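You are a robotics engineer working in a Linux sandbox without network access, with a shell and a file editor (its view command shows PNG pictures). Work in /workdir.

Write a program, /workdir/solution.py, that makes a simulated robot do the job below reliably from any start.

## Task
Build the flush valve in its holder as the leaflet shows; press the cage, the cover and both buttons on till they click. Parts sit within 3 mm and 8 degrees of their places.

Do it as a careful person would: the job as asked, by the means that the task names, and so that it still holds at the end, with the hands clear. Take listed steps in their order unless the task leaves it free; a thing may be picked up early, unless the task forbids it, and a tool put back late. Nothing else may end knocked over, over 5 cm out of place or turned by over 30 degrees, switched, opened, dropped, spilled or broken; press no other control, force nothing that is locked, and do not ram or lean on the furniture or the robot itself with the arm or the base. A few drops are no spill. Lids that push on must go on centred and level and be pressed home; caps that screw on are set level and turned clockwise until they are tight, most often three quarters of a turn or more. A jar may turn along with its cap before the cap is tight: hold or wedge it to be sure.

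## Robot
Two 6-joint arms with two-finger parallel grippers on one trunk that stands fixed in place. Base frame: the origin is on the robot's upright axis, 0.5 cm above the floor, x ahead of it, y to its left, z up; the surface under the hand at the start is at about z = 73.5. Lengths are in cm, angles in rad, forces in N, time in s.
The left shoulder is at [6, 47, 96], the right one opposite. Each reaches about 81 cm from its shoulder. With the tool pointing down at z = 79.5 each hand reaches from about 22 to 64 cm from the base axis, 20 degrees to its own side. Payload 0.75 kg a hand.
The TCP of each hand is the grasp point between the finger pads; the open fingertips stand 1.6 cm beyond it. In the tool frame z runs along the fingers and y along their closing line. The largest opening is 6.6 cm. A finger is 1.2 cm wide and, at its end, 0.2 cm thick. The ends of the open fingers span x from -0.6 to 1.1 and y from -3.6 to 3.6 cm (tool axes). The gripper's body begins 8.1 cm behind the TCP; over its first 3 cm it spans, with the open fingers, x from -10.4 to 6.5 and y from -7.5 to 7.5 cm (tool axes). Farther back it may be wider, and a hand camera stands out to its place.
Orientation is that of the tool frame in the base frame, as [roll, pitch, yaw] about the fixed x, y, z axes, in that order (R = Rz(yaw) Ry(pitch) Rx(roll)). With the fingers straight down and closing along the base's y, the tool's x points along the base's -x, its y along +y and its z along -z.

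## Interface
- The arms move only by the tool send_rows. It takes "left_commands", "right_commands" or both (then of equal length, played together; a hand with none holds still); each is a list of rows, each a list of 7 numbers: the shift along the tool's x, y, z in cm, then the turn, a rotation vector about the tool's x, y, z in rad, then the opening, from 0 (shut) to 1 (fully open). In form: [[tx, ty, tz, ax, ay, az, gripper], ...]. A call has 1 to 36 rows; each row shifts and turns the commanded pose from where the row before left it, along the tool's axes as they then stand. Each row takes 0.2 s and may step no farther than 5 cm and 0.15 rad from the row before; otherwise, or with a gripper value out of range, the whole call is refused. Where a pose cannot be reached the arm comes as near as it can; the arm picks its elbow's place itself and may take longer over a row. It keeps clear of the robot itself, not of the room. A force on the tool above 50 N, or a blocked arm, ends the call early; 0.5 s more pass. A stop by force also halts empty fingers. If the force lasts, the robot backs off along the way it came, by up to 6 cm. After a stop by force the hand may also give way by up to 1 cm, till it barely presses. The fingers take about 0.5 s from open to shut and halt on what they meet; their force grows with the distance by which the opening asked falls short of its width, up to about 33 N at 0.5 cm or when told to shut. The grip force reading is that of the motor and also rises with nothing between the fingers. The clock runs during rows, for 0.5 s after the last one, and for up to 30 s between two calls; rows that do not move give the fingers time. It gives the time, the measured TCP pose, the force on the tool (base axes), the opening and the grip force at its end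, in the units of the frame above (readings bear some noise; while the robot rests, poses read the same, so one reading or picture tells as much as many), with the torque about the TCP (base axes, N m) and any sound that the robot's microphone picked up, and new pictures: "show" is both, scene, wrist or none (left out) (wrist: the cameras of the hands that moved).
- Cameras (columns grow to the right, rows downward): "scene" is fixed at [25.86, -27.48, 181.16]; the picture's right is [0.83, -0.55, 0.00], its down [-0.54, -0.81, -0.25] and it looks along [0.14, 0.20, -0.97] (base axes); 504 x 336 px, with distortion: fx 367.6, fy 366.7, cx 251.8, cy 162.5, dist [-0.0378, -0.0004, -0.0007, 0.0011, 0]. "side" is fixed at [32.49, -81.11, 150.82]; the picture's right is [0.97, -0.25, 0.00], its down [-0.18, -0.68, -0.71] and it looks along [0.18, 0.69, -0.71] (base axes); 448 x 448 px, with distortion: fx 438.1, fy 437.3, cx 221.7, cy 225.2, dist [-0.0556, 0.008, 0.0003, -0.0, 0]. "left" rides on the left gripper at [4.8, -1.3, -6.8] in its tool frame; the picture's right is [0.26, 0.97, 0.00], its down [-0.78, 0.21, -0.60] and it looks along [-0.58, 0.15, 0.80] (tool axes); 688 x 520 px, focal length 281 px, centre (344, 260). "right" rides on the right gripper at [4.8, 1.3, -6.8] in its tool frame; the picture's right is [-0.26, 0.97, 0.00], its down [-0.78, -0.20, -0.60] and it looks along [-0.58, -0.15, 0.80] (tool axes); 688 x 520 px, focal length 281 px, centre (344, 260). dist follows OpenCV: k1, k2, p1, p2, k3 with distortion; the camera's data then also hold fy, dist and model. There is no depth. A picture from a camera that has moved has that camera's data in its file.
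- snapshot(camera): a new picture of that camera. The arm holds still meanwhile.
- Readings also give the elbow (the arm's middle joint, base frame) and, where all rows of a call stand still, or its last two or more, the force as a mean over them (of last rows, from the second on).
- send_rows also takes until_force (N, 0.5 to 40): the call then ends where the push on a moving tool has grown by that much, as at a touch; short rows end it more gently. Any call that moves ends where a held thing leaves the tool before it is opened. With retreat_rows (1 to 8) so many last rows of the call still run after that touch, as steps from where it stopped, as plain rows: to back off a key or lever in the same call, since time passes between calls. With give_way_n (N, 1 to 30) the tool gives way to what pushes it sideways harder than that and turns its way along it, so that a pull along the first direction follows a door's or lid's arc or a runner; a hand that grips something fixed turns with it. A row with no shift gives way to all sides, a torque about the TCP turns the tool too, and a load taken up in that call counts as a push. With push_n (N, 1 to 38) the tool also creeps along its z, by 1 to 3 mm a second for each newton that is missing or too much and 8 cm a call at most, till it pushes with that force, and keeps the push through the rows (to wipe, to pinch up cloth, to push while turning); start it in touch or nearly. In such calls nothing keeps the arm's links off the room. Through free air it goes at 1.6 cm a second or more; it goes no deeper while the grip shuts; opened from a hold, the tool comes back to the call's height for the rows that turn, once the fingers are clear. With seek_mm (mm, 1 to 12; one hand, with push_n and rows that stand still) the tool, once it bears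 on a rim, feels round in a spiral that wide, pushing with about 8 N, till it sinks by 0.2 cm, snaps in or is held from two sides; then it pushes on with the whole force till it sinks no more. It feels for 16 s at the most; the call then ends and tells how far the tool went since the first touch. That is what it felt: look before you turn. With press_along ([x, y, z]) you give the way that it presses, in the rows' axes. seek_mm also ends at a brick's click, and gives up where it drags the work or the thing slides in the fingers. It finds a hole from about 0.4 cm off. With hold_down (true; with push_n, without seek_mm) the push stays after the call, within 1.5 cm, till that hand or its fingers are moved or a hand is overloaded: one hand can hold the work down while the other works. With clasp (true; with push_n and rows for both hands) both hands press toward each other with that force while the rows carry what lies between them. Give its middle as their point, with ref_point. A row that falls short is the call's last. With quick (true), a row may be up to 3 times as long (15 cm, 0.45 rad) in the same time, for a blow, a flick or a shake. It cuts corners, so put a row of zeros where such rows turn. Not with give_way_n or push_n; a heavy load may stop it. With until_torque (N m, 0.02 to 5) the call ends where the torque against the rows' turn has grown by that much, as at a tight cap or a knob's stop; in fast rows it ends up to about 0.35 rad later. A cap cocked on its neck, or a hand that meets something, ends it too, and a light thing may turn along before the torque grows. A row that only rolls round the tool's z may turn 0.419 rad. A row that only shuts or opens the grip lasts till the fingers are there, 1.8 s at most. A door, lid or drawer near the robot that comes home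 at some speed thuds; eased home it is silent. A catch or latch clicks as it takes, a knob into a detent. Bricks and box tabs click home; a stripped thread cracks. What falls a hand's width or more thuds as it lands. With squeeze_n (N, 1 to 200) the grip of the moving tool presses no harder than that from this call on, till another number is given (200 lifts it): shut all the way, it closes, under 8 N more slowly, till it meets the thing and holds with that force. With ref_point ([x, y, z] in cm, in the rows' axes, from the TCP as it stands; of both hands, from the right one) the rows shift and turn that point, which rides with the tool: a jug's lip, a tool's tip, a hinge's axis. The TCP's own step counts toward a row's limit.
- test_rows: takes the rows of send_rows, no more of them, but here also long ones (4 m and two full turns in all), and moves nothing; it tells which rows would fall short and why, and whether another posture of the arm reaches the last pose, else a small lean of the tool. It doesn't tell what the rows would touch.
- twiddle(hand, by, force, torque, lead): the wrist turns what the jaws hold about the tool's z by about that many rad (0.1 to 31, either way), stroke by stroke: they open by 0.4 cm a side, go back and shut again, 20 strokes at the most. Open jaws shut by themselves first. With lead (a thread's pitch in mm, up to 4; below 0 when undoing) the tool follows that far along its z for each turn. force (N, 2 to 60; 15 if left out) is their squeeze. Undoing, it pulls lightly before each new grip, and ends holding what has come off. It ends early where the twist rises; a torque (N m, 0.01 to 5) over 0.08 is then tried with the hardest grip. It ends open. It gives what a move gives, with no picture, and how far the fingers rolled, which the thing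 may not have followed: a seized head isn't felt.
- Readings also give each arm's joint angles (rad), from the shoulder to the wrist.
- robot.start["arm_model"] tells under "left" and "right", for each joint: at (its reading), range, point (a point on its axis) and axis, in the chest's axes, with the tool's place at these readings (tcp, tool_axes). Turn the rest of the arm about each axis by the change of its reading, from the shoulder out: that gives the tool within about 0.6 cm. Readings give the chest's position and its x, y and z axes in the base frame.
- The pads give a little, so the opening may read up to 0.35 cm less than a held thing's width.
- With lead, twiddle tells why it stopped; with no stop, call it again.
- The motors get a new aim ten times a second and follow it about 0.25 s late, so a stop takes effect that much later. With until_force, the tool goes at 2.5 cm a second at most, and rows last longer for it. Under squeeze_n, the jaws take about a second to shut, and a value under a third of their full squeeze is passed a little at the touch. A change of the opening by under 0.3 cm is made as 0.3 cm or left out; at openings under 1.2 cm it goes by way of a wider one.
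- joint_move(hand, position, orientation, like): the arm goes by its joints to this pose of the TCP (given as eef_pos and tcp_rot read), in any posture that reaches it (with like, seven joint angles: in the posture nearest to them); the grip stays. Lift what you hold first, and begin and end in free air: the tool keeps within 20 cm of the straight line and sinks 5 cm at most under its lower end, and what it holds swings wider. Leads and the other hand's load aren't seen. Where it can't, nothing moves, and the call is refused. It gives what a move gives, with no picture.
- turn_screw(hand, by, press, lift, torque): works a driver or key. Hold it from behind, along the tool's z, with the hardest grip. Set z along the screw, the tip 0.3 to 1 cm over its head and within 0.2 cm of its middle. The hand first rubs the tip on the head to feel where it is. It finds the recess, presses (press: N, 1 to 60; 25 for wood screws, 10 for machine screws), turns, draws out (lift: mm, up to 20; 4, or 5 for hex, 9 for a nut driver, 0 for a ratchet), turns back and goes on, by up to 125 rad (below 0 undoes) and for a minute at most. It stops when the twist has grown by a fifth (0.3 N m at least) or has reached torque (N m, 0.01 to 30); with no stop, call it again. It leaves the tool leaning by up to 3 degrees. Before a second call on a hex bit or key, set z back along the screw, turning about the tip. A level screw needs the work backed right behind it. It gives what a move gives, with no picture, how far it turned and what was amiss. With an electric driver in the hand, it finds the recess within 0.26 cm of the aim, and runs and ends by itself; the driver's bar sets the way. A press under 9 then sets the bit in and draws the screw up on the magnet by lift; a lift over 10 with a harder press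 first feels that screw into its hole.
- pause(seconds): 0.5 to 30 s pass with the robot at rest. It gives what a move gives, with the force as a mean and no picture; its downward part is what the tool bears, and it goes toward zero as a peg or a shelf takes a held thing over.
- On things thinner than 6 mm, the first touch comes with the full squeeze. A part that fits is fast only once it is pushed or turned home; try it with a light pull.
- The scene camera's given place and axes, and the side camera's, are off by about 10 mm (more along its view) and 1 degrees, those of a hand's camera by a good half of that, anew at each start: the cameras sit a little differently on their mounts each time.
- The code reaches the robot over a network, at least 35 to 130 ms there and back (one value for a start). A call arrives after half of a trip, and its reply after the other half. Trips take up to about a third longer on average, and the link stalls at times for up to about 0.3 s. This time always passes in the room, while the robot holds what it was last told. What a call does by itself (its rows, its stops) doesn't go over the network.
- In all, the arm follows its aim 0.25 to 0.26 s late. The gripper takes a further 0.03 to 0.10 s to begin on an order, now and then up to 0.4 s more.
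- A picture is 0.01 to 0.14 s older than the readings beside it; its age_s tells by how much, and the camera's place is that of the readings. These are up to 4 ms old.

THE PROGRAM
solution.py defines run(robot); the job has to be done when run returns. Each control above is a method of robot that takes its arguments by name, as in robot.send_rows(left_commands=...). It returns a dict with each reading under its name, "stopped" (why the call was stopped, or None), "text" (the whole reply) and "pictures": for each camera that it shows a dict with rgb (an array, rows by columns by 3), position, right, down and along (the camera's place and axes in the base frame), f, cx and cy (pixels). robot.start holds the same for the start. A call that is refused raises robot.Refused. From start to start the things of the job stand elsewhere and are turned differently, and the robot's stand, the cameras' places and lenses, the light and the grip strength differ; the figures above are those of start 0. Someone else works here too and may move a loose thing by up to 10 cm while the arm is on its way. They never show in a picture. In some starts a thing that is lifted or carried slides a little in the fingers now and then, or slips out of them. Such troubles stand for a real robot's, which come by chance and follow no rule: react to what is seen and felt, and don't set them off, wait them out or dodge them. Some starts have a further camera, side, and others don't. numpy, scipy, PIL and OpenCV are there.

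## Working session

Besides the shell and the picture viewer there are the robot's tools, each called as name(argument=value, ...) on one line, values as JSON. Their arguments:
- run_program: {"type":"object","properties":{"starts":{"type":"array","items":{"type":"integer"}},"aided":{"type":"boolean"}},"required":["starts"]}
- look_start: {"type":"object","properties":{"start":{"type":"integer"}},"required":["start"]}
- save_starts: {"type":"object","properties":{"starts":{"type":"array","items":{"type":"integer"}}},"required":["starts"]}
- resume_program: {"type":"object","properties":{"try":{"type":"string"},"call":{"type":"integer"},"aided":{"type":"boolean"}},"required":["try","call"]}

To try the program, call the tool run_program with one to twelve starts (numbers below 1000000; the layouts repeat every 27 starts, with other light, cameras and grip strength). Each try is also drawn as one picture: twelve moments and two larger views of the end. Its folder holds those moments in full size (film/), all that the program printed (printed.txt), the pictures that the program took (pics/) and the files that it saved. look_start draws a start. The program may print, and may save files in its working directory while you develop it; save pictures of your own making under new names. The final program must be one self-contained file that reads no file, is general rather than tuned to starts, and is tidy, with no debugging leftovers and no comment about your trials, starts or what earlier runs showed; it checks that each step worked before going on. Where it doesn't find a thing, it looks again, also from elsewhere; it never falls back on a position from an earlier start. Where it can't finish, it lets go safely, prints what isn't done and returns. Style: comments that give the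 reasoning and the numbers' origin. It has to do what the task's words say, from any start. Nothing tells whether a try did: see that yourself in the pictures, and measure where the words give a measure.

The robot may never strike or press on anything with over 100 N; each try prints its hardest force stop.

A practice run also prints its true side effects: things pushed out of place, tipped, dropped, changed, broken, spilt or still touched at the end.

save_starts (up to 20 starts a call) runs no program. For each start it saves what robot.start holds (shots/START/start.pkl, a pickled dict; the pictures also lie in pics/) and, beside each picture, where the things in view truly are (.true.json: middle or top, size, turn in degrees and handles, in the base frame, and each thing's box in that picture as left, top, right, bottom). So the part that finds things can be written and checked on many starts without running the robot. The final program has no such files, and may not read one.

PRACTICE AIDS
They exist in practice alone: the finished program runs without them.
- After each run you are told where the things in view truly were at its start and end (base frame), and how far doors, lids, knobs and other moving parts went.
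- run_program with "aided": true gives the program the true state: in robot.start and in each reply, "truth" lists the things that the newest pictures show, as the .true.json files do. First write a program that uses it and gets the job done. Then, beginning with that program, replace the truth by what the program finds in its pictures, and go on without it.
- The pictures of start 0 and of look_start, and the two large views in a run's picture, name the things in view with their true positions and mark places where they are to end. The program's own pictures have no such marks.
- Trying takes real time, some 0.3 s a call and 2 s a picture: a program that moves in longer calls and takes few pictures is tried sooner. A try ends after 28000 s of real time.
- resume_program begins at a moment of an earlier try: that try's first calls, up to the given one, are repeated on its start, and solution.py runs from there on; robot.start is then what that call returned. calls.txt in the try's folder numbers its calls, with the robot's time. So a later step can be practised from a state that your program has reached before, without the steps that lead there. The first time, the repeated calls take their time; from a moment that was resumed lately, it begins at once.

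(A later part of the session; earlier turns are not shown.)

```bash
cd /workdir && cat src/e_parts.py src/f_world.py
```

```text
from d_robot import *  #DEV


# ---------------------------------------------------------------------------
# The kit. The proportions were measured in close-up pictures; its actual size
# is one common scale that the program measures anew. Each part's frame has z
# along the valve's axis, from the part's foot, and x toward the overflow pipe.
# ---------------------------------------------------------------------------
WHITE, GREY, CHROME = (190, 190, 182), (115, 115, 122), (120, 120, 115)
PIPE_X = 5.15
LUGS = (-0.94, 1.29)


def button(half_width, dot):
    """A box with a bevelled top. The dot on it and the pocket below stand proud, so that their edges count."""
    xs, ys = np.outer((half_width, 1.66), (-1, 1))
    bevel = np.array([0.07, -0.07])
    return Shape(CHROME, [(0, ring(0, dot, 1.3, 1.43))],
                 [block(xs, ys, (0, 1.29)), block(xs, ys, (1.29, 1.39), tuple(xs + bevel), tuple(ys + bevel)),
                  block((-0.33, 0.33), (-0.85, 0.85), (-0.001, 0.1))], spacing=0.15, shiny=True)


SHAPES = {
    "holder": Shape(
        (60, 60, 64), [(0, [(2.23, 0.6), (3.43, 0.6), (3.43, 3.65), (3.15, 3.65), (3.15, 3.33), (2.23, 3.33)])],
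        [block((-5.61, 9.58), (-4.62, 4.62), (0, 0.6)), block((3.93, 6.47), (-2.15, 2.15), (0.6, 4.31))]
        + [block((4.3, 6.1), (1.72, 2.17), (4.31, 5.21), top_ys=(2.08, 2.17)) * (1, side, 1) for side in (1, -1)],
        spacing=0.35, shiny=True),
    "gasket": Shape((28, 28, 28), [(0, ring(2.23, 2.97, 0, 0.8))]),
    "seat": Shape(
        WHITE,
        [(0, [(1.79, 0), (2.08, 0), (2.08, 2.19), (2.97, 2.19), (2.97, 2.59), (2.16, 2.59), (2.16, 3.06),
              (2.01, 3.23), (1.79, 3.23)]),
         (0, [(0, 2.61), (0.39, 2.61), (0.39, 11.45), (0.2, 11.67), (0, 11.67)]),
         (PIPE_X, [(0, 2.24), (1.68, 2.24), (1.68, 4.67), (1.33, 4.67), (1.33, 2.65), (0, 2.65)])],
        [block((2.74, 3.75), (-0.96, 0.96), (2.17, 3.27)), block((-0.1, 0.1), (-1.8, 1.8), (1.81, 2.61))]),
    "seal": Shape((150, 40, 35), [(0, [(0.45, 0), (2.07, 0), (2.07, 0.27), (0.88, 0.27), (0.88, 1.11),
                                       (0.78, 1.21), (0.45, 1.21)])]),
    "tube": Shape(GREY, [(0, [(0.95, 0), (1.98, 0), (1.98, 1.09), (1.08, 1.09), (1.08, 7.12), (0.94, 7.26),
                              (0.45, 7.26), (0.45, 1.0), (0.95, 1.0)])]),
    "green float": Shape((45, 120, 60), [(0, ring(1.14, 2.08, 0, 1.98, 0.13))]),
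    "blue float": Shape((45, 85, 165), [(0, ring(1.14, 2.08, 0, 2.74, 0.13))]),
    "cage": Shape(
        WHITE, [(0, ring(2.23, 2.58, 0, 1.37)), (0, ring(2.23, 2.58, 6.14, 9.06))],
        [block((2.21, 2.50), (-0.60, 0.60), (1.27, 6.23), yaw=yaw * DEG) for yaw in (45, 135, 225, 315)]),
    "pipe": Shape(WHITE, [(0, ring(1.08, 1.28, 0, 12.08))]),
    "cover": Shape(
        GREY,
        [(0, [(0, 0), (2.16, 0), (2.16, 0.69), (2.65, 0.69), (2.65, 1.47), (2.56, 1.59), (0, 1.59)]),
         (PIPE_X, ring(1.37, 1.72, 0.81, 1.59))],
        [block((2.30, 3.73), (-0.88, 0.88), (0.81, 1.56))]
        + [block((x - 0.31, x + 0.31), (-0.79, 0.79), (1.59, 2.28), (x - 0.20, x + 0.20), (-0.79, 0.79)) for x in LUGS]),
    "funnel": Shape((35, 135, 130), [(0, [(1.40, 0), (1.56, 0), (1.56, 1.44), (2.07, 2.75), (1.81, 2.75),
                                          (1.29, 1.40), (1.08, 1.40), (1.08, 1.18), (1.40, 1.18)])]),
    "big button": button(1.15, 0.64),
    "small button": button(0.71, 0.34),
}

# Grips are tried from all these sides of a part and at all these tilts to its axis.
AZIMUTHS, TILTS = np.meshgrid(np.arange(0, 360, 10) * DEG, np.arange(-180, 180, 5) * DEG, indexing="ij")


class Part:
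    """What the leaflet and the part's shape say about handling it.

    host, place: the part that locates it, and where its origin lies in that part's frame.
    entries: heights above its place at which it meets a lead-in, from the top down.
    guide: the part that it meets first, if that one may stand a little off its host's axis.
    grip: height and half width at which the pads take it (two half widths for a box).
    wall: how far from its axis it is taken, if it is too soft to be taken across.
    fit: whether it is "loose", "tight" or "clicks"; bite: how deep in a lead-in it is sure to be in.
    folds: how many times it looks the same in a turn (0: round); reversible: also upside down.
    """

    def __init__(self, name, host, place, entries, grip, folds=0, reversible=False, fit="loose",
                 bite=0.45, wall=0.0, guide=None, rubber=False):
        self.name, self.shape, self.host, self.entries = name, SHAPES[name], host, entries
        self.place = np.array([place[0], 0.0, place[1]])
        self.grip_point, self.boxy = grip[0] * UP, len(grip) > 2
        # Every second tilt takes the wall on the other side.
        self.aside = np.outer((-1) ** np.arange(TILTS.shape[1]), (0, wall, 0))
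        across_box = np.round(grip[1] * np.abs(np.sin(AZIMUTHS)) + grip[-1] * np.abs(np.cos(AZIMUTHS)), 2)
        self.half_widths = np.where(self.boxy, across_box, grip[1])
        self.askew = self.boxy * np.round(np.abs(wrap(AZIMUTHS, 90 * DEG)), 2)
        self.folds, self.reversible, self.rubber = folds, reversible, rubber
        self.tight, self.clicks, self.bite = fit != "loose", fit == "clicks", bite
        # The point that has to meet the guide's axis.
        self.guide, self.nose = guide, np.array([PIPE_X * (guide == "pipe"), 0, 0])
        self.spins = np.linspace(0, 2 * np.pi, folds or 24, endpoint=False)
        self.carrier = "holder" if host == "holder" else "seat"

    def turned_like(self, T, other):
        """The pose T, turned as near to another as leaves the part looking the same."""
        yaw = yaw_of(inverse(T) @ other)
        return T @ frame(R=rot_z(yaw - (wrap(yaw, 2 * np.pi / self.folds) if self.folds else 0)))

    def rests(self):
        """The turns that lay it on each face it can rest on, upright first; its axis leans toward x."""
        points = self.shape.points - self.shape.skin.mean(0)
        faces = ConvexHull(points).equations
        downs = [-UP]
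        for face in faces[np.argsort(-faces[:, 3])] if self.host else ():
            down = face[:3] * (1, 1, -1 if self.reversible and face[2] > 0 else 1)
            # It rests on a face of its hull if its middle lies over that face.
            stable = np.all(faces[:, :3] @ (-face[3] * face[:3]) + faces[:, 3] < 0.005)
            alike = rot_z(np.linspace(0, 2 * np.pi, (self.folds or 36) + 1)) @ down
            if stable and np.max(alike @ np.transpose(downs)) < np.cos(20 * DEG):
                downs.append(down)
        turns = [swing(down, -UP) for down in downs]
        return [R if abs(R[2, 2]) > 0.999 else rot_z(-np.arctan2(R[1, 2], R[0, 2])) @ R for R in turns]

    def resting(self, R, spot, scale):
        """Its pose when it lies on the table turned by R, with its middle over a spot."""
        middle = R @ self.shape.middle * scale
        return frame((*(spot[:2] - middle[:2]), -scale * np.min(self.shape.points @ R[2])), R)


# In the leaflet's order.
PARTS = {part.name: part for part in (
    Part("holder", None, (0, 0), (), (0, 0), folds=1),
    Part("gasket", "holder", (0, 3.5), (0.3,), (0.95, 0.4), reversible=True, wall=2.57, rubber=True),
    Part("seat", "holder", (0, 2.19), (2.15, 1.15), (7.0, 0.39), folds=1, guide="gasket"),
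    Part("seal", "seat", (0, 3.27), (8.4,), (1.27, 0.88), fit="tight", bite=0.15, rubber=True),
    Part("tube", "seat", (0, 3.68), (7.05,), (5.0, 1.08)),
    Part("green float", "tube", (0, 1.12), (6.15,), (1.3, 2.08), reversible=True),
    Part("blue float", "tube", (0, 3.11), (4.15,), (1.8, 2.08), reversible=True),
    Part("cage", "seat", (0, 2.61), (6.9, 0.7), (7.7, 2.57), folds=4, fit="clicks", guide="blue float"),
    Part("pipe", "seat", (PIPE_X, 2.6), (2.07,), (7.5, 1.28), reversible=True, fit="tight"),
    Part("cover", "cage", (0, 8.39), (2.87, 0.67), (1.4, 2.65), folds=1, fit="clicks", guide="pipe"),
    Part("funnel", "pipe", (0, 10.92), (1.16,), (2.6, 2.08)),
    Part("big button", "cover", (LUGS[0], 1.58), (0.68,), (1.0, 1.15, 1.66), folds=2, fit="clicks"),
    Part("small button", "cover", (LUGS[1], 1.58), (0.68,), (1.0, 0.71, 1.66), folds=2, fit="clicks"))}
from e_parts import *  #DEV


# ---------------------------------------------------------------------------
# What is believed about the room: one Kalman filter over the arms' errors, the
# cameras' mounts, the kit's scale and every part's pose. Its frame is the base
# frame lowered onto the table top.
# ---------------------------------------------------------------------------
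# What is left of a tool's error once its arm's constant errors are known.
PLAY = spread(0.05, 0.15 * DEG)


class World:
    """Named poses, each given in its parent's frame, and named numbers, with one covariance."""

    def __init__(self):
        self.value, self.parent, self.slot, self.prior = {}, dict.fromkeys(PARTS), {}, {}
        self.joints, self.gap = {}, {}
        self.missing, self.trust = set(PARTS), dict.fromkeys(PARTS, 1.0)
        self.cov = np.zeros((0, 0))
        self.put("scale", np.ones(1), np.eye(1) * 0.04 ** 2)
        # The description puts the table at about 73.5, give or take a centimetre or so.
        self.put("robot", frame(-73.5 * UP), spread((0, 0, 1.2), 0))
        for side, shoulder in SHOULDER.items():
            self.put(side + " shoulder", shoulder, spread((0.4, 0.3, 0.15), 0.3 * DEG), "robot")
            self.put(side + " offsets", np.zeros(6), spread(0.5 * DEG, 3 * DEG))
            self.put(side, frame(), PLAY, side + " shoulder")

    @property
    def scale(self):
        return self.value["scale"][0]

    @property
    def things(self):
        return [name for name in PARTS if name in self.value]

    def loose(self, name):
        return name != "holder" and self.parent[name] is None

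    def put(self, name, value, cov, parent=None):
        """Sets an unknown afresh, forgetting what was known of it."""
        if name not in self.slot:
            self.slot[name] = slice(len(self.cov), len(self.cov) + len(cov))
            self.cov = np.pad(self.cov, (0, len(cov)))
        self.value[name], self.parent[name], self.prior[name] = value, parent, cov
        self.loosen(name, cov, keep=0)

    def loosen(self, name, cov, keep=1.0):
        slot = self.slot[name]
        self.cov[slot] *= keep
        self.cov[:, slot] *= keep
        self.cov[slot, slot] += cov

    def start_over(self):
        """Keeps all values, but is only twice as sure of each as when it was first set."""
        for name, cov in self.prior.items():
            self.loosen(name, cov / 4, keep=0)

    def read_arm(self, side, q, gap):
        """Takes new readings; the play is a new one once the joints have turned by some 15 degrees."""
        keep = np.exp(-length(q - self.joints.get(side, q)) / 0.25)
        self.value[side] = nudge(keep * offset(frame(), self.value[side]))
        self.loosen(side, (1 - keep ** 2) * PLAY, keep)
        self.joints[side], self.gap[side] = q, gap

    def locate(self, name):
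        """A frame's pose, and how it is nudged by a change of each unknown."""
        if name is None:
            return frame(), np.zeros((6, len(self.cov)))
        T, J = self.locate(self.parent[name])
        if name in SHOULDER:
            q = self.joints[name] + self.value[name + " offsets"]
            T, J = T @ tool_at(q), adjoint(inverse(tool_at(q))) @ J
            J[:, self.slot[name + " offsets"]] += jacobian(q)
        J = adjoint(inverse(self.value[name])) @ J
        J[:, self.slot[name]] += np.eye(6)
        return T @ self.value[name], J

    def pose(self, name):
        return self.locate(name)[0]

    def hand_over(self, name, parent):
        """Lets a thing ride on another parent from now on, where it is."""
        (T, J), (P, K) = self.locate(name), self.locate(parent)
        self.value[name], self.parent[name] = inverse(P) @ T, parent
        change = np.eye(len(self.cov))
        change[self.slot[name]] = J - adjoint(inverse(T) @ P) @ K
        self.cov = change @ self.cov @ change.T

    def relabel(self, name, motion):
        """Swaps a part's frame for another in which the part looks the same."""
        self.value[name] = self.value[name] @ motion
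        slot, A = self.slot[name], adjoint(inverse(motion))
        self.cov[slot] = A @ self.cov[slot]
        self.cov[:, slot] = self.cov[:, slot] @ A.T

    def seen_from(self, camera, name):
        """A thing's pose in a camera, and how a Fit's seven unknowns depend on those of the filter."""
        (T, J), (C, K) = self.locate(name), self.locate(camera)
        J = np.r_[J - adjoint(inverse(T) @ C) @ K, np.zeros((1, len(self.cov)))]
        J[6, self.slot["scale"]] = name not in SHOULDER
        return inverse(C) @ T, J

    def learn(self, J, fit):
        reach = self.cov @ J.T
        change = reach @ fit.pull
        self.cov -= reach @ np.linalg.solve(np.eye(7) + fit.information @ (J @ reach + fit.slack),
                                            fit.information) @ reach.T
        self.cov = (self.cov + self.cov.T) / 2
        # The filter is linear: correcting an arm by an angle leaves errors of about its square, 40 cm out.
        bend = sum(np.sum(change[self.slot[side + " offsets"]] ** 2) for side in SHOULDER)
        for name, value in self.value.items():
            step = change[self.slot[name]]
            self.value[name] = value @ nudge(step) if value.ndim == 2 else value + step
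            if value.ndim == 2 and self.parent[name] in (None, "robot"):
                self.loosen(name, spread(40 * bend, bend))

    def tool_at(self, side, q):
        """Where the tool truly is when the joints read q."""
        return self.pose(side + " shoulder") @ tool_at(q + self.value[side + " offsets"]) @ self.value[side]

    def joints_for(self, side, T):
        """What the joints read when the tool truly is at T."""
        T = inverse(self.pose(side + " shoulder")) @ T @ inverse(self.value[side])
        return joints_for(T) - self.value[side + " offsets"]

    def solids(self):
        """Everything that can hide something, by name: shape, pose and scale."""
        found = {name: (SHAPES[name], self.pose(name), self.scale) for name in self.things}
        for side, q in self.joints.items():
            fingers, rest, _ = hand_shapes(self.gap[side])
            links = self.pose(side + " shoulder") @ np.array(joint_frames(q))
            found.update({side: (fingers, self.pose(side), 1), side + " hand": (rest, self.pose(side), 1),
                          side + " upper arm": (LINK, links[1], 1), side + " forearm": (LINK, links[2], 1)})
        return found
```

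```bash
cd /workdir && cat src/g_sight.py
```

```text
from f_world import *  #DEV


# ---------------------------------------------------------------------------
# Reading a picture: following what is known, and recognising what is not.
# ---------------------------------------------------------------------------
def resting_spread(part, T, shift, angle):
    """The doubt about a part on the table: it may be shifted, turned or rolled, but it touches."""
    A = adjoint(inverse(T) @ frame(apply(T, part.shape.middle)))
    rolls = part.folds in (0, 4)
    return A @ spread((shift, shift, 0.02), (0.004, 0.004, angle)) @ A.T + spread(0, UP * angle * rolls)


def muted(hue):
    """Cameras differ most in how strong a strong colour comes out, so those are all made alike."""
    return unit(hue) * 0.7 * np.tanh(length(hue) / 0.7)


def grown(mask, border=0):
    """A mask made one pixel wider all round."""
    return cv2.dilate(mask.astype(np.uint8), np.ones((3, 3)), borderValue=border) > 0


class Sight:
    """What one picture adds to the world."""

    def __init__(self, world, picture, side):
        self.world, self.picture, self.side, self.camera = world, picture, side, side + " camera"
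        self.readings = [(side, world.joints[side], world.gap[side]) for side in SHOULDER]
        self.fits, self.seen, self.riddles = {}, set(), []

    def again(self):
        """Takes the world's arms back to the moment of this picture, to read it anew."""
        for reading in self.readings:
            self.world.read_arm(*reading)
        return Sight(self.world, self.picture, self.side)

    def read(self, search=False, fingers=False):
        if fingers:
            # The mount is least sure along the view, where an error isn't a mere shift of the outline.
            along = self.world.value[self.camera][:3, 2]
            self.follow(self.side, [np.r_[along * depth, 0, 0, 0, 0] for depth in (0, -0.8, 0.8)])
        self.review()
        if search:
            self.search()

    def solids(self, without=()):
        back = inverse(self.world.pose(self.camera))
        return [(shape, back @ T, scale) for name, (shape, T, scale) in self.world.solids().items()
                if name not in without]

    def fit(self, name, shape, others, step=np.zeros(7)):
        world = self.world
        T, J = world.seen_from(self.camera, name)
        # Only what lies near the line of sight can hide it or stand behind it.
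        line = apply(T, shape.middle)
        others = [(s, P, scale) for s, P, scale in others
                  if length(np.cross(apply(P, s.middle), unit(line)))
                  < s.radius + 2 + 1.3 * shape.radius * length(apply(P, s.middle)) / length(line)]
        solid = shape, T, 1 if name in SHOULDER else world.scale
        return Fit(self.picture, solid, others, world.pose(self.camera)[2, :3], J @ world.cov @ J.T, step)

    def accept(self, name, fit):
        self.world.learn(self.world.seen_from(self.camera, name)[1], fit)
        self.seen.add(name)
        self.fits[name] = fit

    def follow(self, name, steps=(np.zeros(7),)):
        """Refines a known pose, starting from each of some guesses. Gives the best fit, taken or not."""
        shape = SHAPES.get(name) or hand_shapes(self.world.gap[name])[0]
        others = self.solids({name} | self.world.missing)
        fit = max((self.fit(name, shape, others, step) for step in steps), key=lambda f: f.merit)
        # An outline laid on the wrong edges seldom finds 0.4 of its own; the right ones give 0.6 to 0.9.
        if fit.merit > (0.6 if name in self.world.missing else 0.4):
            self.accept(name, fit)
        return fit

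    def review(self):
        """Follows all known things, those that look largest first. Loose ones that fail to show go missing."""
        world = self.world
        eye = world.pose(self.camera)[:3, 3]
        for name in sorted(world.things, key=lambda n: length(world.pose(n)[:3, 3] - eye) / SHAPES[n].radius):
            self.fits[name] = fit = self.follow(name)
            if name in self.seen:
                world.missing.discard(name)
            elif world.loose(name) and fit.amount > 40 and fit.support < 0.25 and length(fit.solid[1][:3, 3]) < 45:
                world.missing.add(name)

    def guess(self, name, T, doubt, others, parent=None):
        """Tries a part at a pose, without learning from it."""
        self.world.put("guess", T, doubt, parent)
        return self.fit("guess", SHAPES[name], others)

    def dot_contrast(self, solid):
        """How much darker (in log brightness) a button's dot is than the face all round it."""
        shape, T, scale = solid
        rim = shape.points[shape.points[:, 2] == shape.height] * scale
        pixels = self.picture.project(np.array([apply(T, rim * (r, r, 1)) for r in (0.5, 1.45)]))
        inner, outer = np.log(cv2.remap(self.picture.rgb, pixels.astype(np.float32), None, cv2.INTER_LINEAR).mean(-1) + 8)
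        return np.percentile(outer - inner, 10) if T[:3, 2] @ unit(T[:3, 3]) < -0.3 else 0

    def confirm(self, part):
        """Checks a loose part against its look-alikes: itself on another face, or the other button."""
        world, name = self.world, part.name
        if not world.loose(name) or name in world.missing or self.fits[name].amount < 20:
            return
        T, others = world.pose(name), self.solids({name} | world.missing)
        level = T[:3, 2 if abs(T[2, 2]) < 0.8 else 0]
        kinds = [p for p in PARTS.values() if p is part or p.boxy and part.boxy and world.loose(p.name)]
        rivals = [(kind, kind.resting(rot_z(yaw) @ rest, apply(T, part.shape.middle * world.scale), world.scale))
                  for kind in kinds for rest in kind.rests
                  for yaw in np.arctan2(level[1], level[0]) + np.arange(4) * 90 * DEG]

        def score(rival):
            kind, pose = rival
            fit = self.guess(kind.name, pose, resting_spread(kind, pose, 0.3, 8 * DEG), others)
            # Standing upright is likeliest, and a button's dot settles the matter.
            return (fit.merit + 0.08 * (tilt_of(pose) < 0.1) + 0.04 * (pose is T)
                    + (np.clip(self.dot_contrast(fit.placed), 0, 0.3) if kind.boxy else 0))

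        kind, pose = max([(part, T)] + rivals, key=score)
        if kind is not part or length(offset(T, part.turned_like(pose, T))[3:]) > 0.5:
            note("confirm", name, tilt_of(T) / DEG, score((part, T)), kind.name, tilt_of(pose) / DEG, score((kind, pose)))  #DEV
            world.missing = (world.missing | {name}) - {kind.name}
            self.enter(kind.name, pose, world.missing)
        if self.fits[name].merit < 0.45 and self.fits[name].amount > 40:
            world.missing.add(name)

    def ground(self):
        """The rays of every second pixel, where they meet the table's plane, and which do so in reach."""
        C = self.world.pose(self.camera)
        columns, rows = np.meshgrid(*(np.arange(0, n, 2) for n in self.picture.size))
        rays = self.picture.rays(np.c_[columns.ravel(), rows.ravel()]).reshape(*rows.shape, 3)
        way = rays @ C[:3, :3].T
        spots = C[:3, 3] + way * C[2, 3] / np.maximum(-way[..., 2:], 1e-3)
        near = np.min([length(spots[..., :2] - T[:2, 3]) for T in SHOULDER.values()], 0) < 85
        return rays, spots, near & (length(spots - C[:3, 3]) < 70) & (spots[..., 0] > 10)

    def colours(self):
        """For every second pixel: log colour, the table's colour there, and whether the robot hides it."""
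        rays, spots, near = self.ground
        robot = first_hit(self.solids(PARTS), rays.reshape(-1, 3))[1].reshape(near.shape) >= 0
        robot = grown(grown(robot))
        image = np.log(cv2.GaussianBlur(self.picture.rgb.astype(np.float32), (0, 0), 1)[::2, ::2] + 8) @ OPPONENT.T
        # Most of what is in reach is bare table; its shade drifts slowly over the picture.
        usable = near & ~robot
        middle = usable & (np.abs(spots[..., 0] - 45) < 22)
        table = np.zeros_like(image) + np.median(image[middle if middle.any() else ~robot], 0)
        for tolerance in (0.07, 0.05, 0.04):
            step = image - table
            bare = (usable & (length(step[..., 1:]) < tolerance) & (np.abs(step[..., 0]) < 0.35)).astype(np.float32)
            table += (cv2.GaussianBlur(step * bare[..., None], (0, 0), 10)
                      / (cv2.GaussianBlur(bare, (0, 0), 10)[..., None] + 0.01))
        return image, table, robot

    def covered(self):
        """Which pixels aren't bare table. A shadow darkens the table but keeps its hue."""
        image, table, _ = self.colours
        step = image - table
        contrast = np.max([length(step[..., 1:]) / 0.075, step[..., 0] / 0.3, step[..., 0] / -0.8], 0)
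        # The blurred fringe of a strong colour doesn't count.
        return contrast > np.maximum(1, 0.35 * cv2.dilate(contrast, np.ones((3, 3))))

    def backdrop(self):
        """Which pixels show something far wider than any part: the leaflet, the floor, a wall."""
        rays, spots, _ = self.ground
        labels = cv2.connectedComponents((~self.covered & ~self.colours[2]).astype(np.uint8))[1]
        wide = (labels == 0) | (np.bincount(labels.ravel())[labels] < 1500)
        depth = length(spots - self.world.pose(self.camera)[:3, 3]) / length(rays)
        # A disc of this radius (in pixels of the half-size picture) is too wide for the holder.
        radius = 7.0 * self.picture.f / 2 / np.minimum(depth, 60)
        cores = cv2.distanceTransform(wide.astype(np.uint8), cv2.DIST_L2, 5) > radius
        return wide & (cv2.distanceTransform((~cores).astype(np.uint8), cv2.DIST_L2, 5) < radius + 2)

    def patches(self, mask, neighbours):
        """The pieces of a mask that may be a part with most of its outline in view; the largest first."""
        rays, spots, near = self.ground
        mask = ~grown(~grown(mask))
        labels = cv2.connectedComponents(mask.astype(np.uint8))[1]
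        rim = mask & grown(~mask, border=1)
        # The shares of an outline that may be lost to the robot or the frame, to the backdrop and to other things.
        losses = ((grown(self.colours[2], border=1), 0.15), (grown(self.backdrop), 0.33), (grown(neighbours), 0.5))
        eye, found = self.world.pose(self.camera)[:3, 3], []
        for label in np.flatnonzero(np.bincount(labels.ravel())[1:] > 15) + 1:
            blob = labels == label
            # Its size square to the line of sight: from a button's end face up to the holder, in cm2.
            area = np.sum((length(spots[blob] - eye) * 2 / self.picture.f) ** 2 / length(rays[blob]) ** 3)
            if near[blob].mean() > 0.5 and 1.5 < area < 400 and all(lost[blob & rim].mean() < most for lost, most in losses):
                found.append((area, blob))
        return [blob for _, blob in sorted(found, key=lambda pair: -pair[0])]

    def blobs(self, known):
        """The patches that are neither table, robot nor a known thing, each with the pixels that can't tell."""
        rays, _, near = self.ground
        image, _, robot = self.colours
        solids = self.solids([name for name in self.world.solids() if name not in known])
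        things = grown((first_hit(solids, rays.reshape(-1, 3))[1] >= 0).reshape(near.shape))
        whole = self.patches(self.covered & ~(robot | things | self.backdrop), things)
        yield from ((blob, robot | things) for blob in whole)
        # Parts that touch in the picture make one patch, so each is also cut in two by colour.
        for blob in whole:
            colour = (image - image[blob].mean(0)) * (0.4, 1, 1)
            split = colour @ np.linalg.svd(colour[blob], full_matrices=False)[2][0] > 0
            for half in (split, ~split):
                rest = grown(~grown(half | ~blob))
                yield from ((piece, robot | things | rest) for piece in self.patches(grown(~grown(rest | ~blob)), things | rest))

    def outline_match(self, part, R, blob, hidden):
        """Lays a part, turned by R, under a blob. Gives the overlap of the outlines, and the pose."""
        C, scale = self.world.pose(self.camera), self.world.scale
        cells = np.argwhere(blob)[:, ::-1]
        # A coarse grid over the blob and as much again round it.
        half = np.ptp(cells, axis=0).max() * 0.8 + 3
        steps = np.linspace(-half, half, 32)
        grid = np.stack(np.meshgrid(steps, steps), -1).reshape(-1, 2) + (cells.min(0) + cells.max(0)) / 2
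        index = tuple(np.clip(np.round(grid).astype(int), 0, np.array(blob.shape[::-1]) - 1).T[::-1])
        shown = self.picture.holds(2 * grid, 0) & ~hidden[index]
        before_backdrop = shown & self.backdrop[index]
        shown &= ~before_backdrop
        inside, rays = blob[index] & shown, self.picture.rays(2 * grid)
        height = apply(part.resting(R, UP, scale), part.shape.middle * scale)[2]

        def spot_under(cell):
            way = C[:3, :3] @ self.picture.rays(2 * cell[None])[0]
            return C[:3, 3] + way * (height - C[2, 3]) / min(way[2], -1e-3)

        spot = target = spot_under(cells.mean(0))
        for _ in range(2 if shown.all() else 5):
            T = part.resting(R, spot, scale)
            hit = first_hit([(part.shape, inverse(C) @ T, scale)], rays)[1] == 0
            if not 0.4 < np.sum(hit & shown) / max(inside.sum(), 1) < 3:
                return 0.0, T
            spot = spot + target - spot_under(grid[hit & shown].mean(0))
        # What is hidden counts half against the match.
        return np.sum(hit & inside) / (np.sum((hit & shown) | inside) + 0.5 * np.sum(hit & ~shown & ~before_backdrop)), T

    def recognise(self, blob, hidden, names):
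        """The likeliest part and pose for a blob, as (score, name, pose)."""
        image, table, _ = self.colours
        brightness = np.percentile((image - table)[blob][:, 0], 70) + np.log(BACKDROP).mean()
        hue = muted(np.median(image[blob][:, 1:], 0))
        rough = []
        for name in names:
            part = PARTS[name]
            colour = OPPONENT @ part.shape.colour
            odd = np.hypot(length(hue - muted(colour[1:])), (brightness - colour[0]) * (0.1 if part.shape.shiny else 0.3))
            for k, rest in enumerate(part.rests if odd < 0.42 else ()):
                upright = abs(rest[2, 2]) > 0.999
                period = 2 * np.pi / ((part.folds or 18) if upright else 1 + part.reversible)
                tries = []
                for yaw in np.arange(0, period - 1e-6, 20 * DEG):
                    if len(tries) < 5 or any(overlap for overlap, _ in tries):
                        tries.append(self.outline_match(part, rot_z(yaw) @ rest, blob, hidden))
                # Things stand upright more often than not.
                rough += [(overlap - odd - 0.1 * (k > 0), name, T) for overlap, T in tries if overlap > 0.45]
        rough.sort(key=lambda entry: -entry[0])
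        found, others = [(0, None, None)], self.solids(names)
        for score, name, T in rough[:16]:
            if score > max(rough[0][0] - 0.2, 0.3):
                fit = self.guess(name, T, resting_spread(PARTS[name], T, 0.3, 12 * DEG), others)
                found.append((0.5 * score + fit.merit, name, T))
        return max(found, key=lambda entry: entry[0])

    def search(self):
        """Looks for the missing parts among what the known ones don't explain."""
        world = self.world
        tried = []
        while world.missing:
            unseen = [name for name in PARTS if name in world.missing or world.loose(name) and name not in self.seen]
            for blob, hidden in self.blobs([name for name in world.things if name not in unseen]):
                if any(np.sum(blob & old) > 0.8 * np.sum(blob | old) for old in tried):
                    continue
                tried.append(blob)
                score, name, T = self.recognise(blob, hidden, unseen)
                # Right guesses score 1 to 1.3. A part believed to lie elsewhere needs a better score than it had.
                if score > 0.95 and (name in world.missing or score > world.trust[name] + 0.05):
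                    self.enter(name, T, unseen)
                    world.trust[name] = score
                    world.missing.discard(name)
                    self.confirm(PARTS[name])
                    break
                spots = self.ground[1][blob]
                self.riddles.append(spots[length(spots - world.pose(self.camera)[:3, 3]).argmin()])
            else:
                return

    def enter(self, name, T, unseen):
        """Enters a new find. Its place came from this picture, so it says nothing about the camera's."""
        world = self.world
        world.put(name, T, resting_spread(PARTS[name], T, 0.3, 12 * DEG))
        fit = self.fit(name, SHAPES[name], self.solids({name, *unseen}))
        world.put(name, T, resting_spread(PARTS[name], T, 1.2, 12 * DEG))
        world.loosen(name, resting_spread(PARTS[name], T, 10, 0))
        J = world.seen_from(self.camera, name)[1]
        fit.pull = np.linalg.solve(np.eye(7) + fit.information @ (J @ world.cov @ J.T + fit.slack),
                                   fit.information @ fit.step + fit.pull)
        self.accept(name, fit)
```

```bash
cd /workdir && cat src/h_plan.py
```

```text
from g_sight import *  #DEV


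# ---------------------------------------------------------------------------
# Planning: which hand takes a part how, where it changes its grip, from where
# the other hand watches, and the way through the air.
# ---------------------------------------------------------------------------
OTHER = {"left": "right", "right": "left"}
# Costs are in the units of strain(); setting a part down and taking it again is worth this many.
REGRIP = 2.0
# The line of sight, in a hand's camera, through the half of its picture that the fingers leave free.
BESIDE_FINGERS = unit(np.array([0, -0.42, 1]))
Move = collections.namedtuple("Move", "side grip end final")


def crowding(distance, least, ample):
    """0 with ample room, 1 at the least that will do, infinite below."""
    return np.where(distance < least, np.inf, (np.maximum(ample - distance, 0) / (ample - least)) ** 2)


def backed_off(T, share=1.0):
    """A tool pose on the way to or from a grip: up, and back along the fingers."""
    return raised(T @ frame(-4 * share * UP), 3 * share)


def lowest(poses, points):
    """The heights of a frame's points over the table, for a stack of its poses."""
    return poses[..., 2, :3] @ points.T + poses[..., 2, 3:]


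class Planner:
    def __init__(self, world):
        self.world = world
        self.table = []

    def obstacles(self, without=()):
        """Surface points of the things that aren't in a hand."""
        world = self.world
        return np.concatenate([np.empty((0, 3))] + [
            apply(world.pose(name), SHAPES[name].skin * world.scale) for name in world.things
            if name not in without and world.parent[name] not in SHOULDER])

    def arm_points(self, side):
        return np.concatenate([apply(T, shape.skin) for name, (shape, T, _) in self.world.solids().items()
                               if name.startswith(side) or self.world.parent.get(name) == side]
                              + [apply(self.world.pose(side), hand_shapes(WIDEST)[2].corners)])

    def arm_gaps(self, side, goal):
        """How far hand and forearm stay from the other arm, at each step of the direct way to some joint angles."""
        world, other = self.world, self.arm_points(OTHER[side])
        links = [world.pose(side + " shoulder") @ F for F in joint_frames(np.linspace(world.joints[side], goal, 15))]
        return np.minimum(hand_shapes(WIDEST)[2].distance(links[5], other), LINK.distance(links[2], other))

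    def body_room(self, side, tools, hand):
        """The hand must clear the robot's body both truly and by the readings, which the robot goes by."""
        return np.minimum(body_room(inverse(self.world.pose("robot")) @ tools, hand),
                          body_room(SHOULDER[side] @ tool_at(self.world.joints_for(side, tools)), hand))

    def grips(self, part):
        """The tool in the part's frame, for each azimuth and tilt."""
        return frame(part.grip_point * self.world.scale, leaning(AZIMUTHS, TILTS)) @ frame(part.aside * self.world.scale - PAD)

    def opening(self, half_width):
        return min(2 * half_width * self.world.scale + 1.8, WIDEST)

    @functools.lru_cache(maxsize=None)
    def grip_costs(self, part):
        """Infinite where anything but the pads would touch the part."""
        costs, grips = np.full(AZIMUTHS.shape, np.inf), self.grips(part)
        for half_width in np.unique(part.half_widths):
            these = part.half_widths == half_width
            hand = hand_shapes(2 * half_width * self.world.scale + 0.6)[2]
            costs[these] = np.where(hand.distance(grips[these], part.shape.skin * self.world.scale) > 0.22, 0, np.inf)
        return costs

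    def reach_costs(self, side, part, pose, obstacles=None, heights=(0.0,), askew=False):
        """The cost of each grip on a part at a pose, and at heights above it; askew allows any grip on a box."""
        tools = pose @ self.grips(part)
        costs = self.grip_costs(part) + np.max(
            [strain(self.world.joints_for(side, T)) for T in (tools, raised(tools, heights[-1]), backed_off(tools))], 0)
        costs += 3 * part.askew + part.half_widths if askew else np.where(part.askew, np.inf, 0)
        # With the camera on top the hand hides the work from the other one.
        costs += 0.5 * (tools[..., 2, 0] > 0.2)
        for half_width in np.unique(part.half_widths):
            hand = hand_shapes(self.opening(half_width))[2]
            these = (part.half_widths == half_width) & np.isfinite(costs)
            # Only the fingertips may come close to the table.
            room = lowest(tools[these], hand.corners) + np.where(hand.corners[:, 2] > 1, 0.7, 0)
            costs[these] += crowding(room.min(-1), 0.8, 1.0) * 0.1 + crowding(room[:, 16:].min(-1), 0.8, 3)
            these &= np.isfinite(costs)
            costs[these] += 2 * crowding(np.min([self.body_room(side, backed_off(tools[these], share), hand)
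                                                 for share in (0, 0.6, 1.2)], 0), 0.4, 2)
            these &= np.isfinite(costs)
            if obstacles is not None and these.any():
                near = obstacles[length(obstacles - pose[:3, 3]) < 26]
                shut = hand_shapes(2 * half_width * self.world.scale)[2]
                room = ([shut.distance(raised(tools[these], h), near) for h in heights]
                        + [hand.distance(backed_off(raised(tools[these], heights[0]), s), near) for s in (0, 0.4, 1)])
                costs[these] += 2.5 * crowding(np.min(room, 0), 0, 2.5) + 12 * crowding(np.min(room, 0), 0, 0.4)
        return costs

    def free_spots(self, part):
        """Roomy places on the table to set a part down: near either arm, and between them."""
        spots = np.stack(np.meshgrid(np.arange(26, 56, 2.0), np.arange(-40, 41, 2.0)), -1).reshape(-1, 2)
        known = ConvexHull(self.table).equations
        spots = spots[np.max(spots @ known[:, :2].T + known[:, 2], 1) < 0]
        others = self.obstacles((part.name,))[::3, :2]
        room = np.array([length(others - spot).min() for spot in spots])
        room -= length((part.shape.skin - part.shape.middle)[:, :2]).max()
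        picks = {int(np.argmax(np.minimum(room, 7) - 0.25 * length(spots - wish) - 99 * (room < 2)))
                 for wish in ((30, 0), (36, 12), (36, -12), (38, 26), (38, -26))}
        return spots[[k for k in picks if room[k] >= 2]]

    def next_move(self, part, goal, penalties):
        """The first leg of the cheapest way to the goal: side, grip, and where that leg ends.

        It ends at the goal itself, or where the part is set down to be taken differently. If no
        way is found, any grip will do to fetch the part nearer; that leg's end is left open.
        """
        world, sides = self.world, list(SHOULDER)
        obstacles = self.obstacles((part.name,))

        def costs(pose, *more, **options):
            return np.array([self.reach_costs(side, part, pose, *more, **options) for side in sides])

        if part.reversible:
            # Of a lying part's two like ends, the one nearer to the robot is to go up.
            T = world.pose(part.name)
            nearest = min((S[:3, 3] for S in SHOULDER.values()), key=lambda p: length(p - T[:3, 3]))
            if T[:3, 2] @ (nearest - T[:3, 3]) < 0:
                world.relabel(part.name, about(part.shape.middle * world.scale, rot_x(np.pi)))
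        start = costs(world.pose(part.name), obstacles) + penalties
        # Fitting needs more care than fetching. Turns that leave the part looking the same will do.
        exact = 1.5 * costs(goal, obstacles, np.linspace(0.8, part.entries[0] + 2.5, 3))
        turns = np.arange(0, len(AZIMUTHS), len(AZIMUTHS) // (part.folds or len(AZIMUTHS)))
        turned = np.array([np.roll(exact, -k, 1) for k in turns])
        stops = []
        if np.min(start + turned.min(0)) > start.min() + exact.min() + REGRIP:
            upright = tilt_of(world.pose(part.name)) < 0.3
            stops = [part.resting(rot_z(yaw) @ rest, spot, world.scale) for spot in self.free_spots(part)
                     for rest in part.rests[:1 if upright else None] for yaw in np.arange(12) * 30 * DEG]
        tables, checked = [costs(T) for T in stops], set()
        while True:
            # Cost to go for each grip, over up to three stops; obstacles are only checked on the best route.
            layers = [turned.min(0)]
            for _ in range(3 if stops else 0):
                layers.append(np.min([c + np.min(c + layers[-1]) + REGRIP for c in tables], 0))
            depth, *grip = np.unravel_index(np.argmin(start + layers), np.shape(layers))
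            first = grip = tuple(grip)
            if not np.isfinite(start[first] + layers[depth][first]):
                start = costs(world.pose(part.name), obstacles, askew=True) + penalties
                side, *grip = np.unravel_index(start.argmin(), start.shape)
                note("plan", part.name, sides[side], "askew", AZIMUTHS[tuple(grip)] / DEG, "tilt", TILTS[tuple(grip)] / DEG, start.min(), exact.min())  #DEV
                return Move(sides[side], tuple(grip), None, False) if np.isfinite(start.min()) else None
            route = []
            for layer in layers[:depth][::-1]:
                route.append(int(np.argmin([c[grip] + np.min(c + layer) for c in tables])))
                grip = np.unravel_index(np.argmin(tables[route[-1]] + layer), layer.shape)
            if checked.issuperset(route):
                break
            for k in set(route) - checked:
                tables[k] = costs(stops[k], obstacles)
            checked.update(route)
        note("plan", part.name, sides[first[0]], "tilt", round(TILTS[first[1:]] / DEG), "stops", depth, "costs", start[first], layers[depth][first])  #DEV
        end = stops[route[0]] if route else goal @ frame(R=rot_z(AZIMUTHS[turns[turned[(slice(None), *first)].argmin()], 0]))
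        return Move(sides[first[0]], first[1:], end, not route)

    def refuge(self, side, part):
        """Where on the table a hand can put the part that it holds; upright if that can be done."""
        world, hand = self.world, hand_shapes(self.world.gap[side] + 1.8)[2]
        poses = np.array([part.resting(rot_z(yaw) @ rest @ rot_z(spin), spot, world.scale)
                          for spot in self.free_spots(part) for rest in part.rests
                          for yaw in np.arange(12) * 30 * DEG for spin in part.spins])
        tools = poses @ inverse(world.value[part.name])
        room = np.min([hand.distance(tools, self.obstacles()), lowest(tools, hand.corners).min(-1) + 0.4,
                       self.body_room(side, backed_off(tools, 0.5), hand) - 2], 0)
        costs = strain(world.joints_for(side, tools)) + crowding(room, 0.4, 2.5) + 3 * tilt_of(poses)
        return poses[costs.argmin()]

    def vantage(self, side, point, ray, distances, slopes, busy=(), watched=None):
        """A tool pose from which the hand's camera sees a point along one of its rays.

        slopes are the tool's tilts to try, in degrees; busy are poses that the other hand will take.
        """
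        world = self.world
        slopes = np.multiply(slopes, DEG)
        bearing = np.arctan2(*(point - world.pose(side + " shoulder")[:3, 3])[1::-1])
        azimuth, tilt, distance = (a.ravel() for a in np.meshgrid(bearing + np.arange(-75, 76, 15) * DEG, slopes, distances))
        mount = world.value[side + " camera"]
        tools = frame(point, leaning(azimuth, tilt)) @ frame(-mount[:3, 3] - np.outer(distance, mount[:3, :3] @ ray))
        hand = hand_shapes(WIDEST)[2]
        costs = strain(world.joints_for(side, tools)) + 0.1 * distance + 0.5 * np.abs(tilt - slopes[0])
        costs += crowding(np.min([hand.distance(tools, self.obstacles()), lowest(tools, hand.corners).min(-1),
                                  self.body_room(side, tools, hand)], 0), 2.5, 5)
        solids = [solid for name, solid in world.solids().items() if name in PARTS and world.loose(name)]
        if len(busy):
            costs += crowding(hand.distance(tools, np.concatenate([apply(T, hand.skin) for T in busy])), 4, 7)
            # Two views tell most when they cross squarely.
            costs += 1.5 * (unit(tools[:, :2, 1]) @ unit(busy[0][:2, 1])) ** 2
            solids += [(shape, busy[0], 1) for shape in hand_shapes(world.gap[OTHER[side]])[:2]]
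        for k in np.flatnonzero(np.isfinite(costs)) if watched is not None else ():
            back = inverse(tools[k] @ mount)
            costs[k] += 4 * np.mean(first_hit([(s, back @ T, scale) for s, T, scale in solids], apply(back, watched))[0] < 0.9)
        return tools[costs.argmin()] if np.isfinite(costs.min()) else None

    def way(self, side, goal):
        """Joint angles from here to a goal, if it is free: all turn evenly, and the shoulder lifts the hand over things."""
        world, start = self.world, self.world.joints[side]
        count = 3 + int(np.max(np.abs(goal - start) * (60, 60, 45, 15, 20, 10)) / 2.5)
        lifts = np.arange(16) * 0.04
        q = np.linspace(start, goal, count)[:, None] - np.outer(lifts, np.eye(6)[1])
        tools = world.tool_at(side, q.reshape(-1, 6))
        things, arm = self.obstacles(), self.arm_points(OTHER[side])
        bodies = [(hand_shapes(max(world.gap[side], 0))[2], tools)]
        for name in world.things:
            if world.parent[name] == side:
                skin = SHAPES[name].skin * world.scale
                bodies.append((Shape(BLACK, blocks=[block(*zip(skin.min(0), skin.max(0)))]), tools @ world.value[name]))
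        room = np.min([[shape.distance(T, things), shape.distance(T, arm) - 1, lowest(T, shape.corners).min(-1),
                        body_room(inverse(world.pose("robot")) @ T, shape)]
                       for shape, T in bodies], (0, 1)).reshape(count, -1)
        toll = 1 + lifts + 3 * np.maximum(3.5 - room, 0) ** 3
        # Cheapest path through the grid of progress and lift; climbing passes every lift on the way.
        level = np.arange(len(lifts))
        total, choices = np.where(level == 0, 0, np.inf), []
        for column in toll:
            summed = np.cumsum(column) - column / 2
            options = total + np.abs(summed[:, None] - summed) + (column[:, None] + column) / 2
            choices.append(options.argmin(1))
            total = options.min(1)
        cells, leave = [], 0
        for k in range(count - 1, -1, -1):
            enter = choices[k][leave]
            cells += [(k, j) for j in np.linspace(leave, enter, abs(enter - leave) + 1).astype(int)]
            leave = enter
        index = tuple(np.transpose(cells[::-1]))
        # It may begin or end in a tight spot, as long as that doesn't get tighter.
        room, tight = room[index], room[index] < 0.2
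        excused = [np.cumprod(tight[::way] & (room[::way] > room[::way][0] - 0.5))[::way] for way in (1, -1)]
        if room.min() < 1.5: note("travel room", room.min(), room[0], room[-1])  #DEV
        return None if np.any(tight & ~np.any(excused, 0)) else q[index]
```

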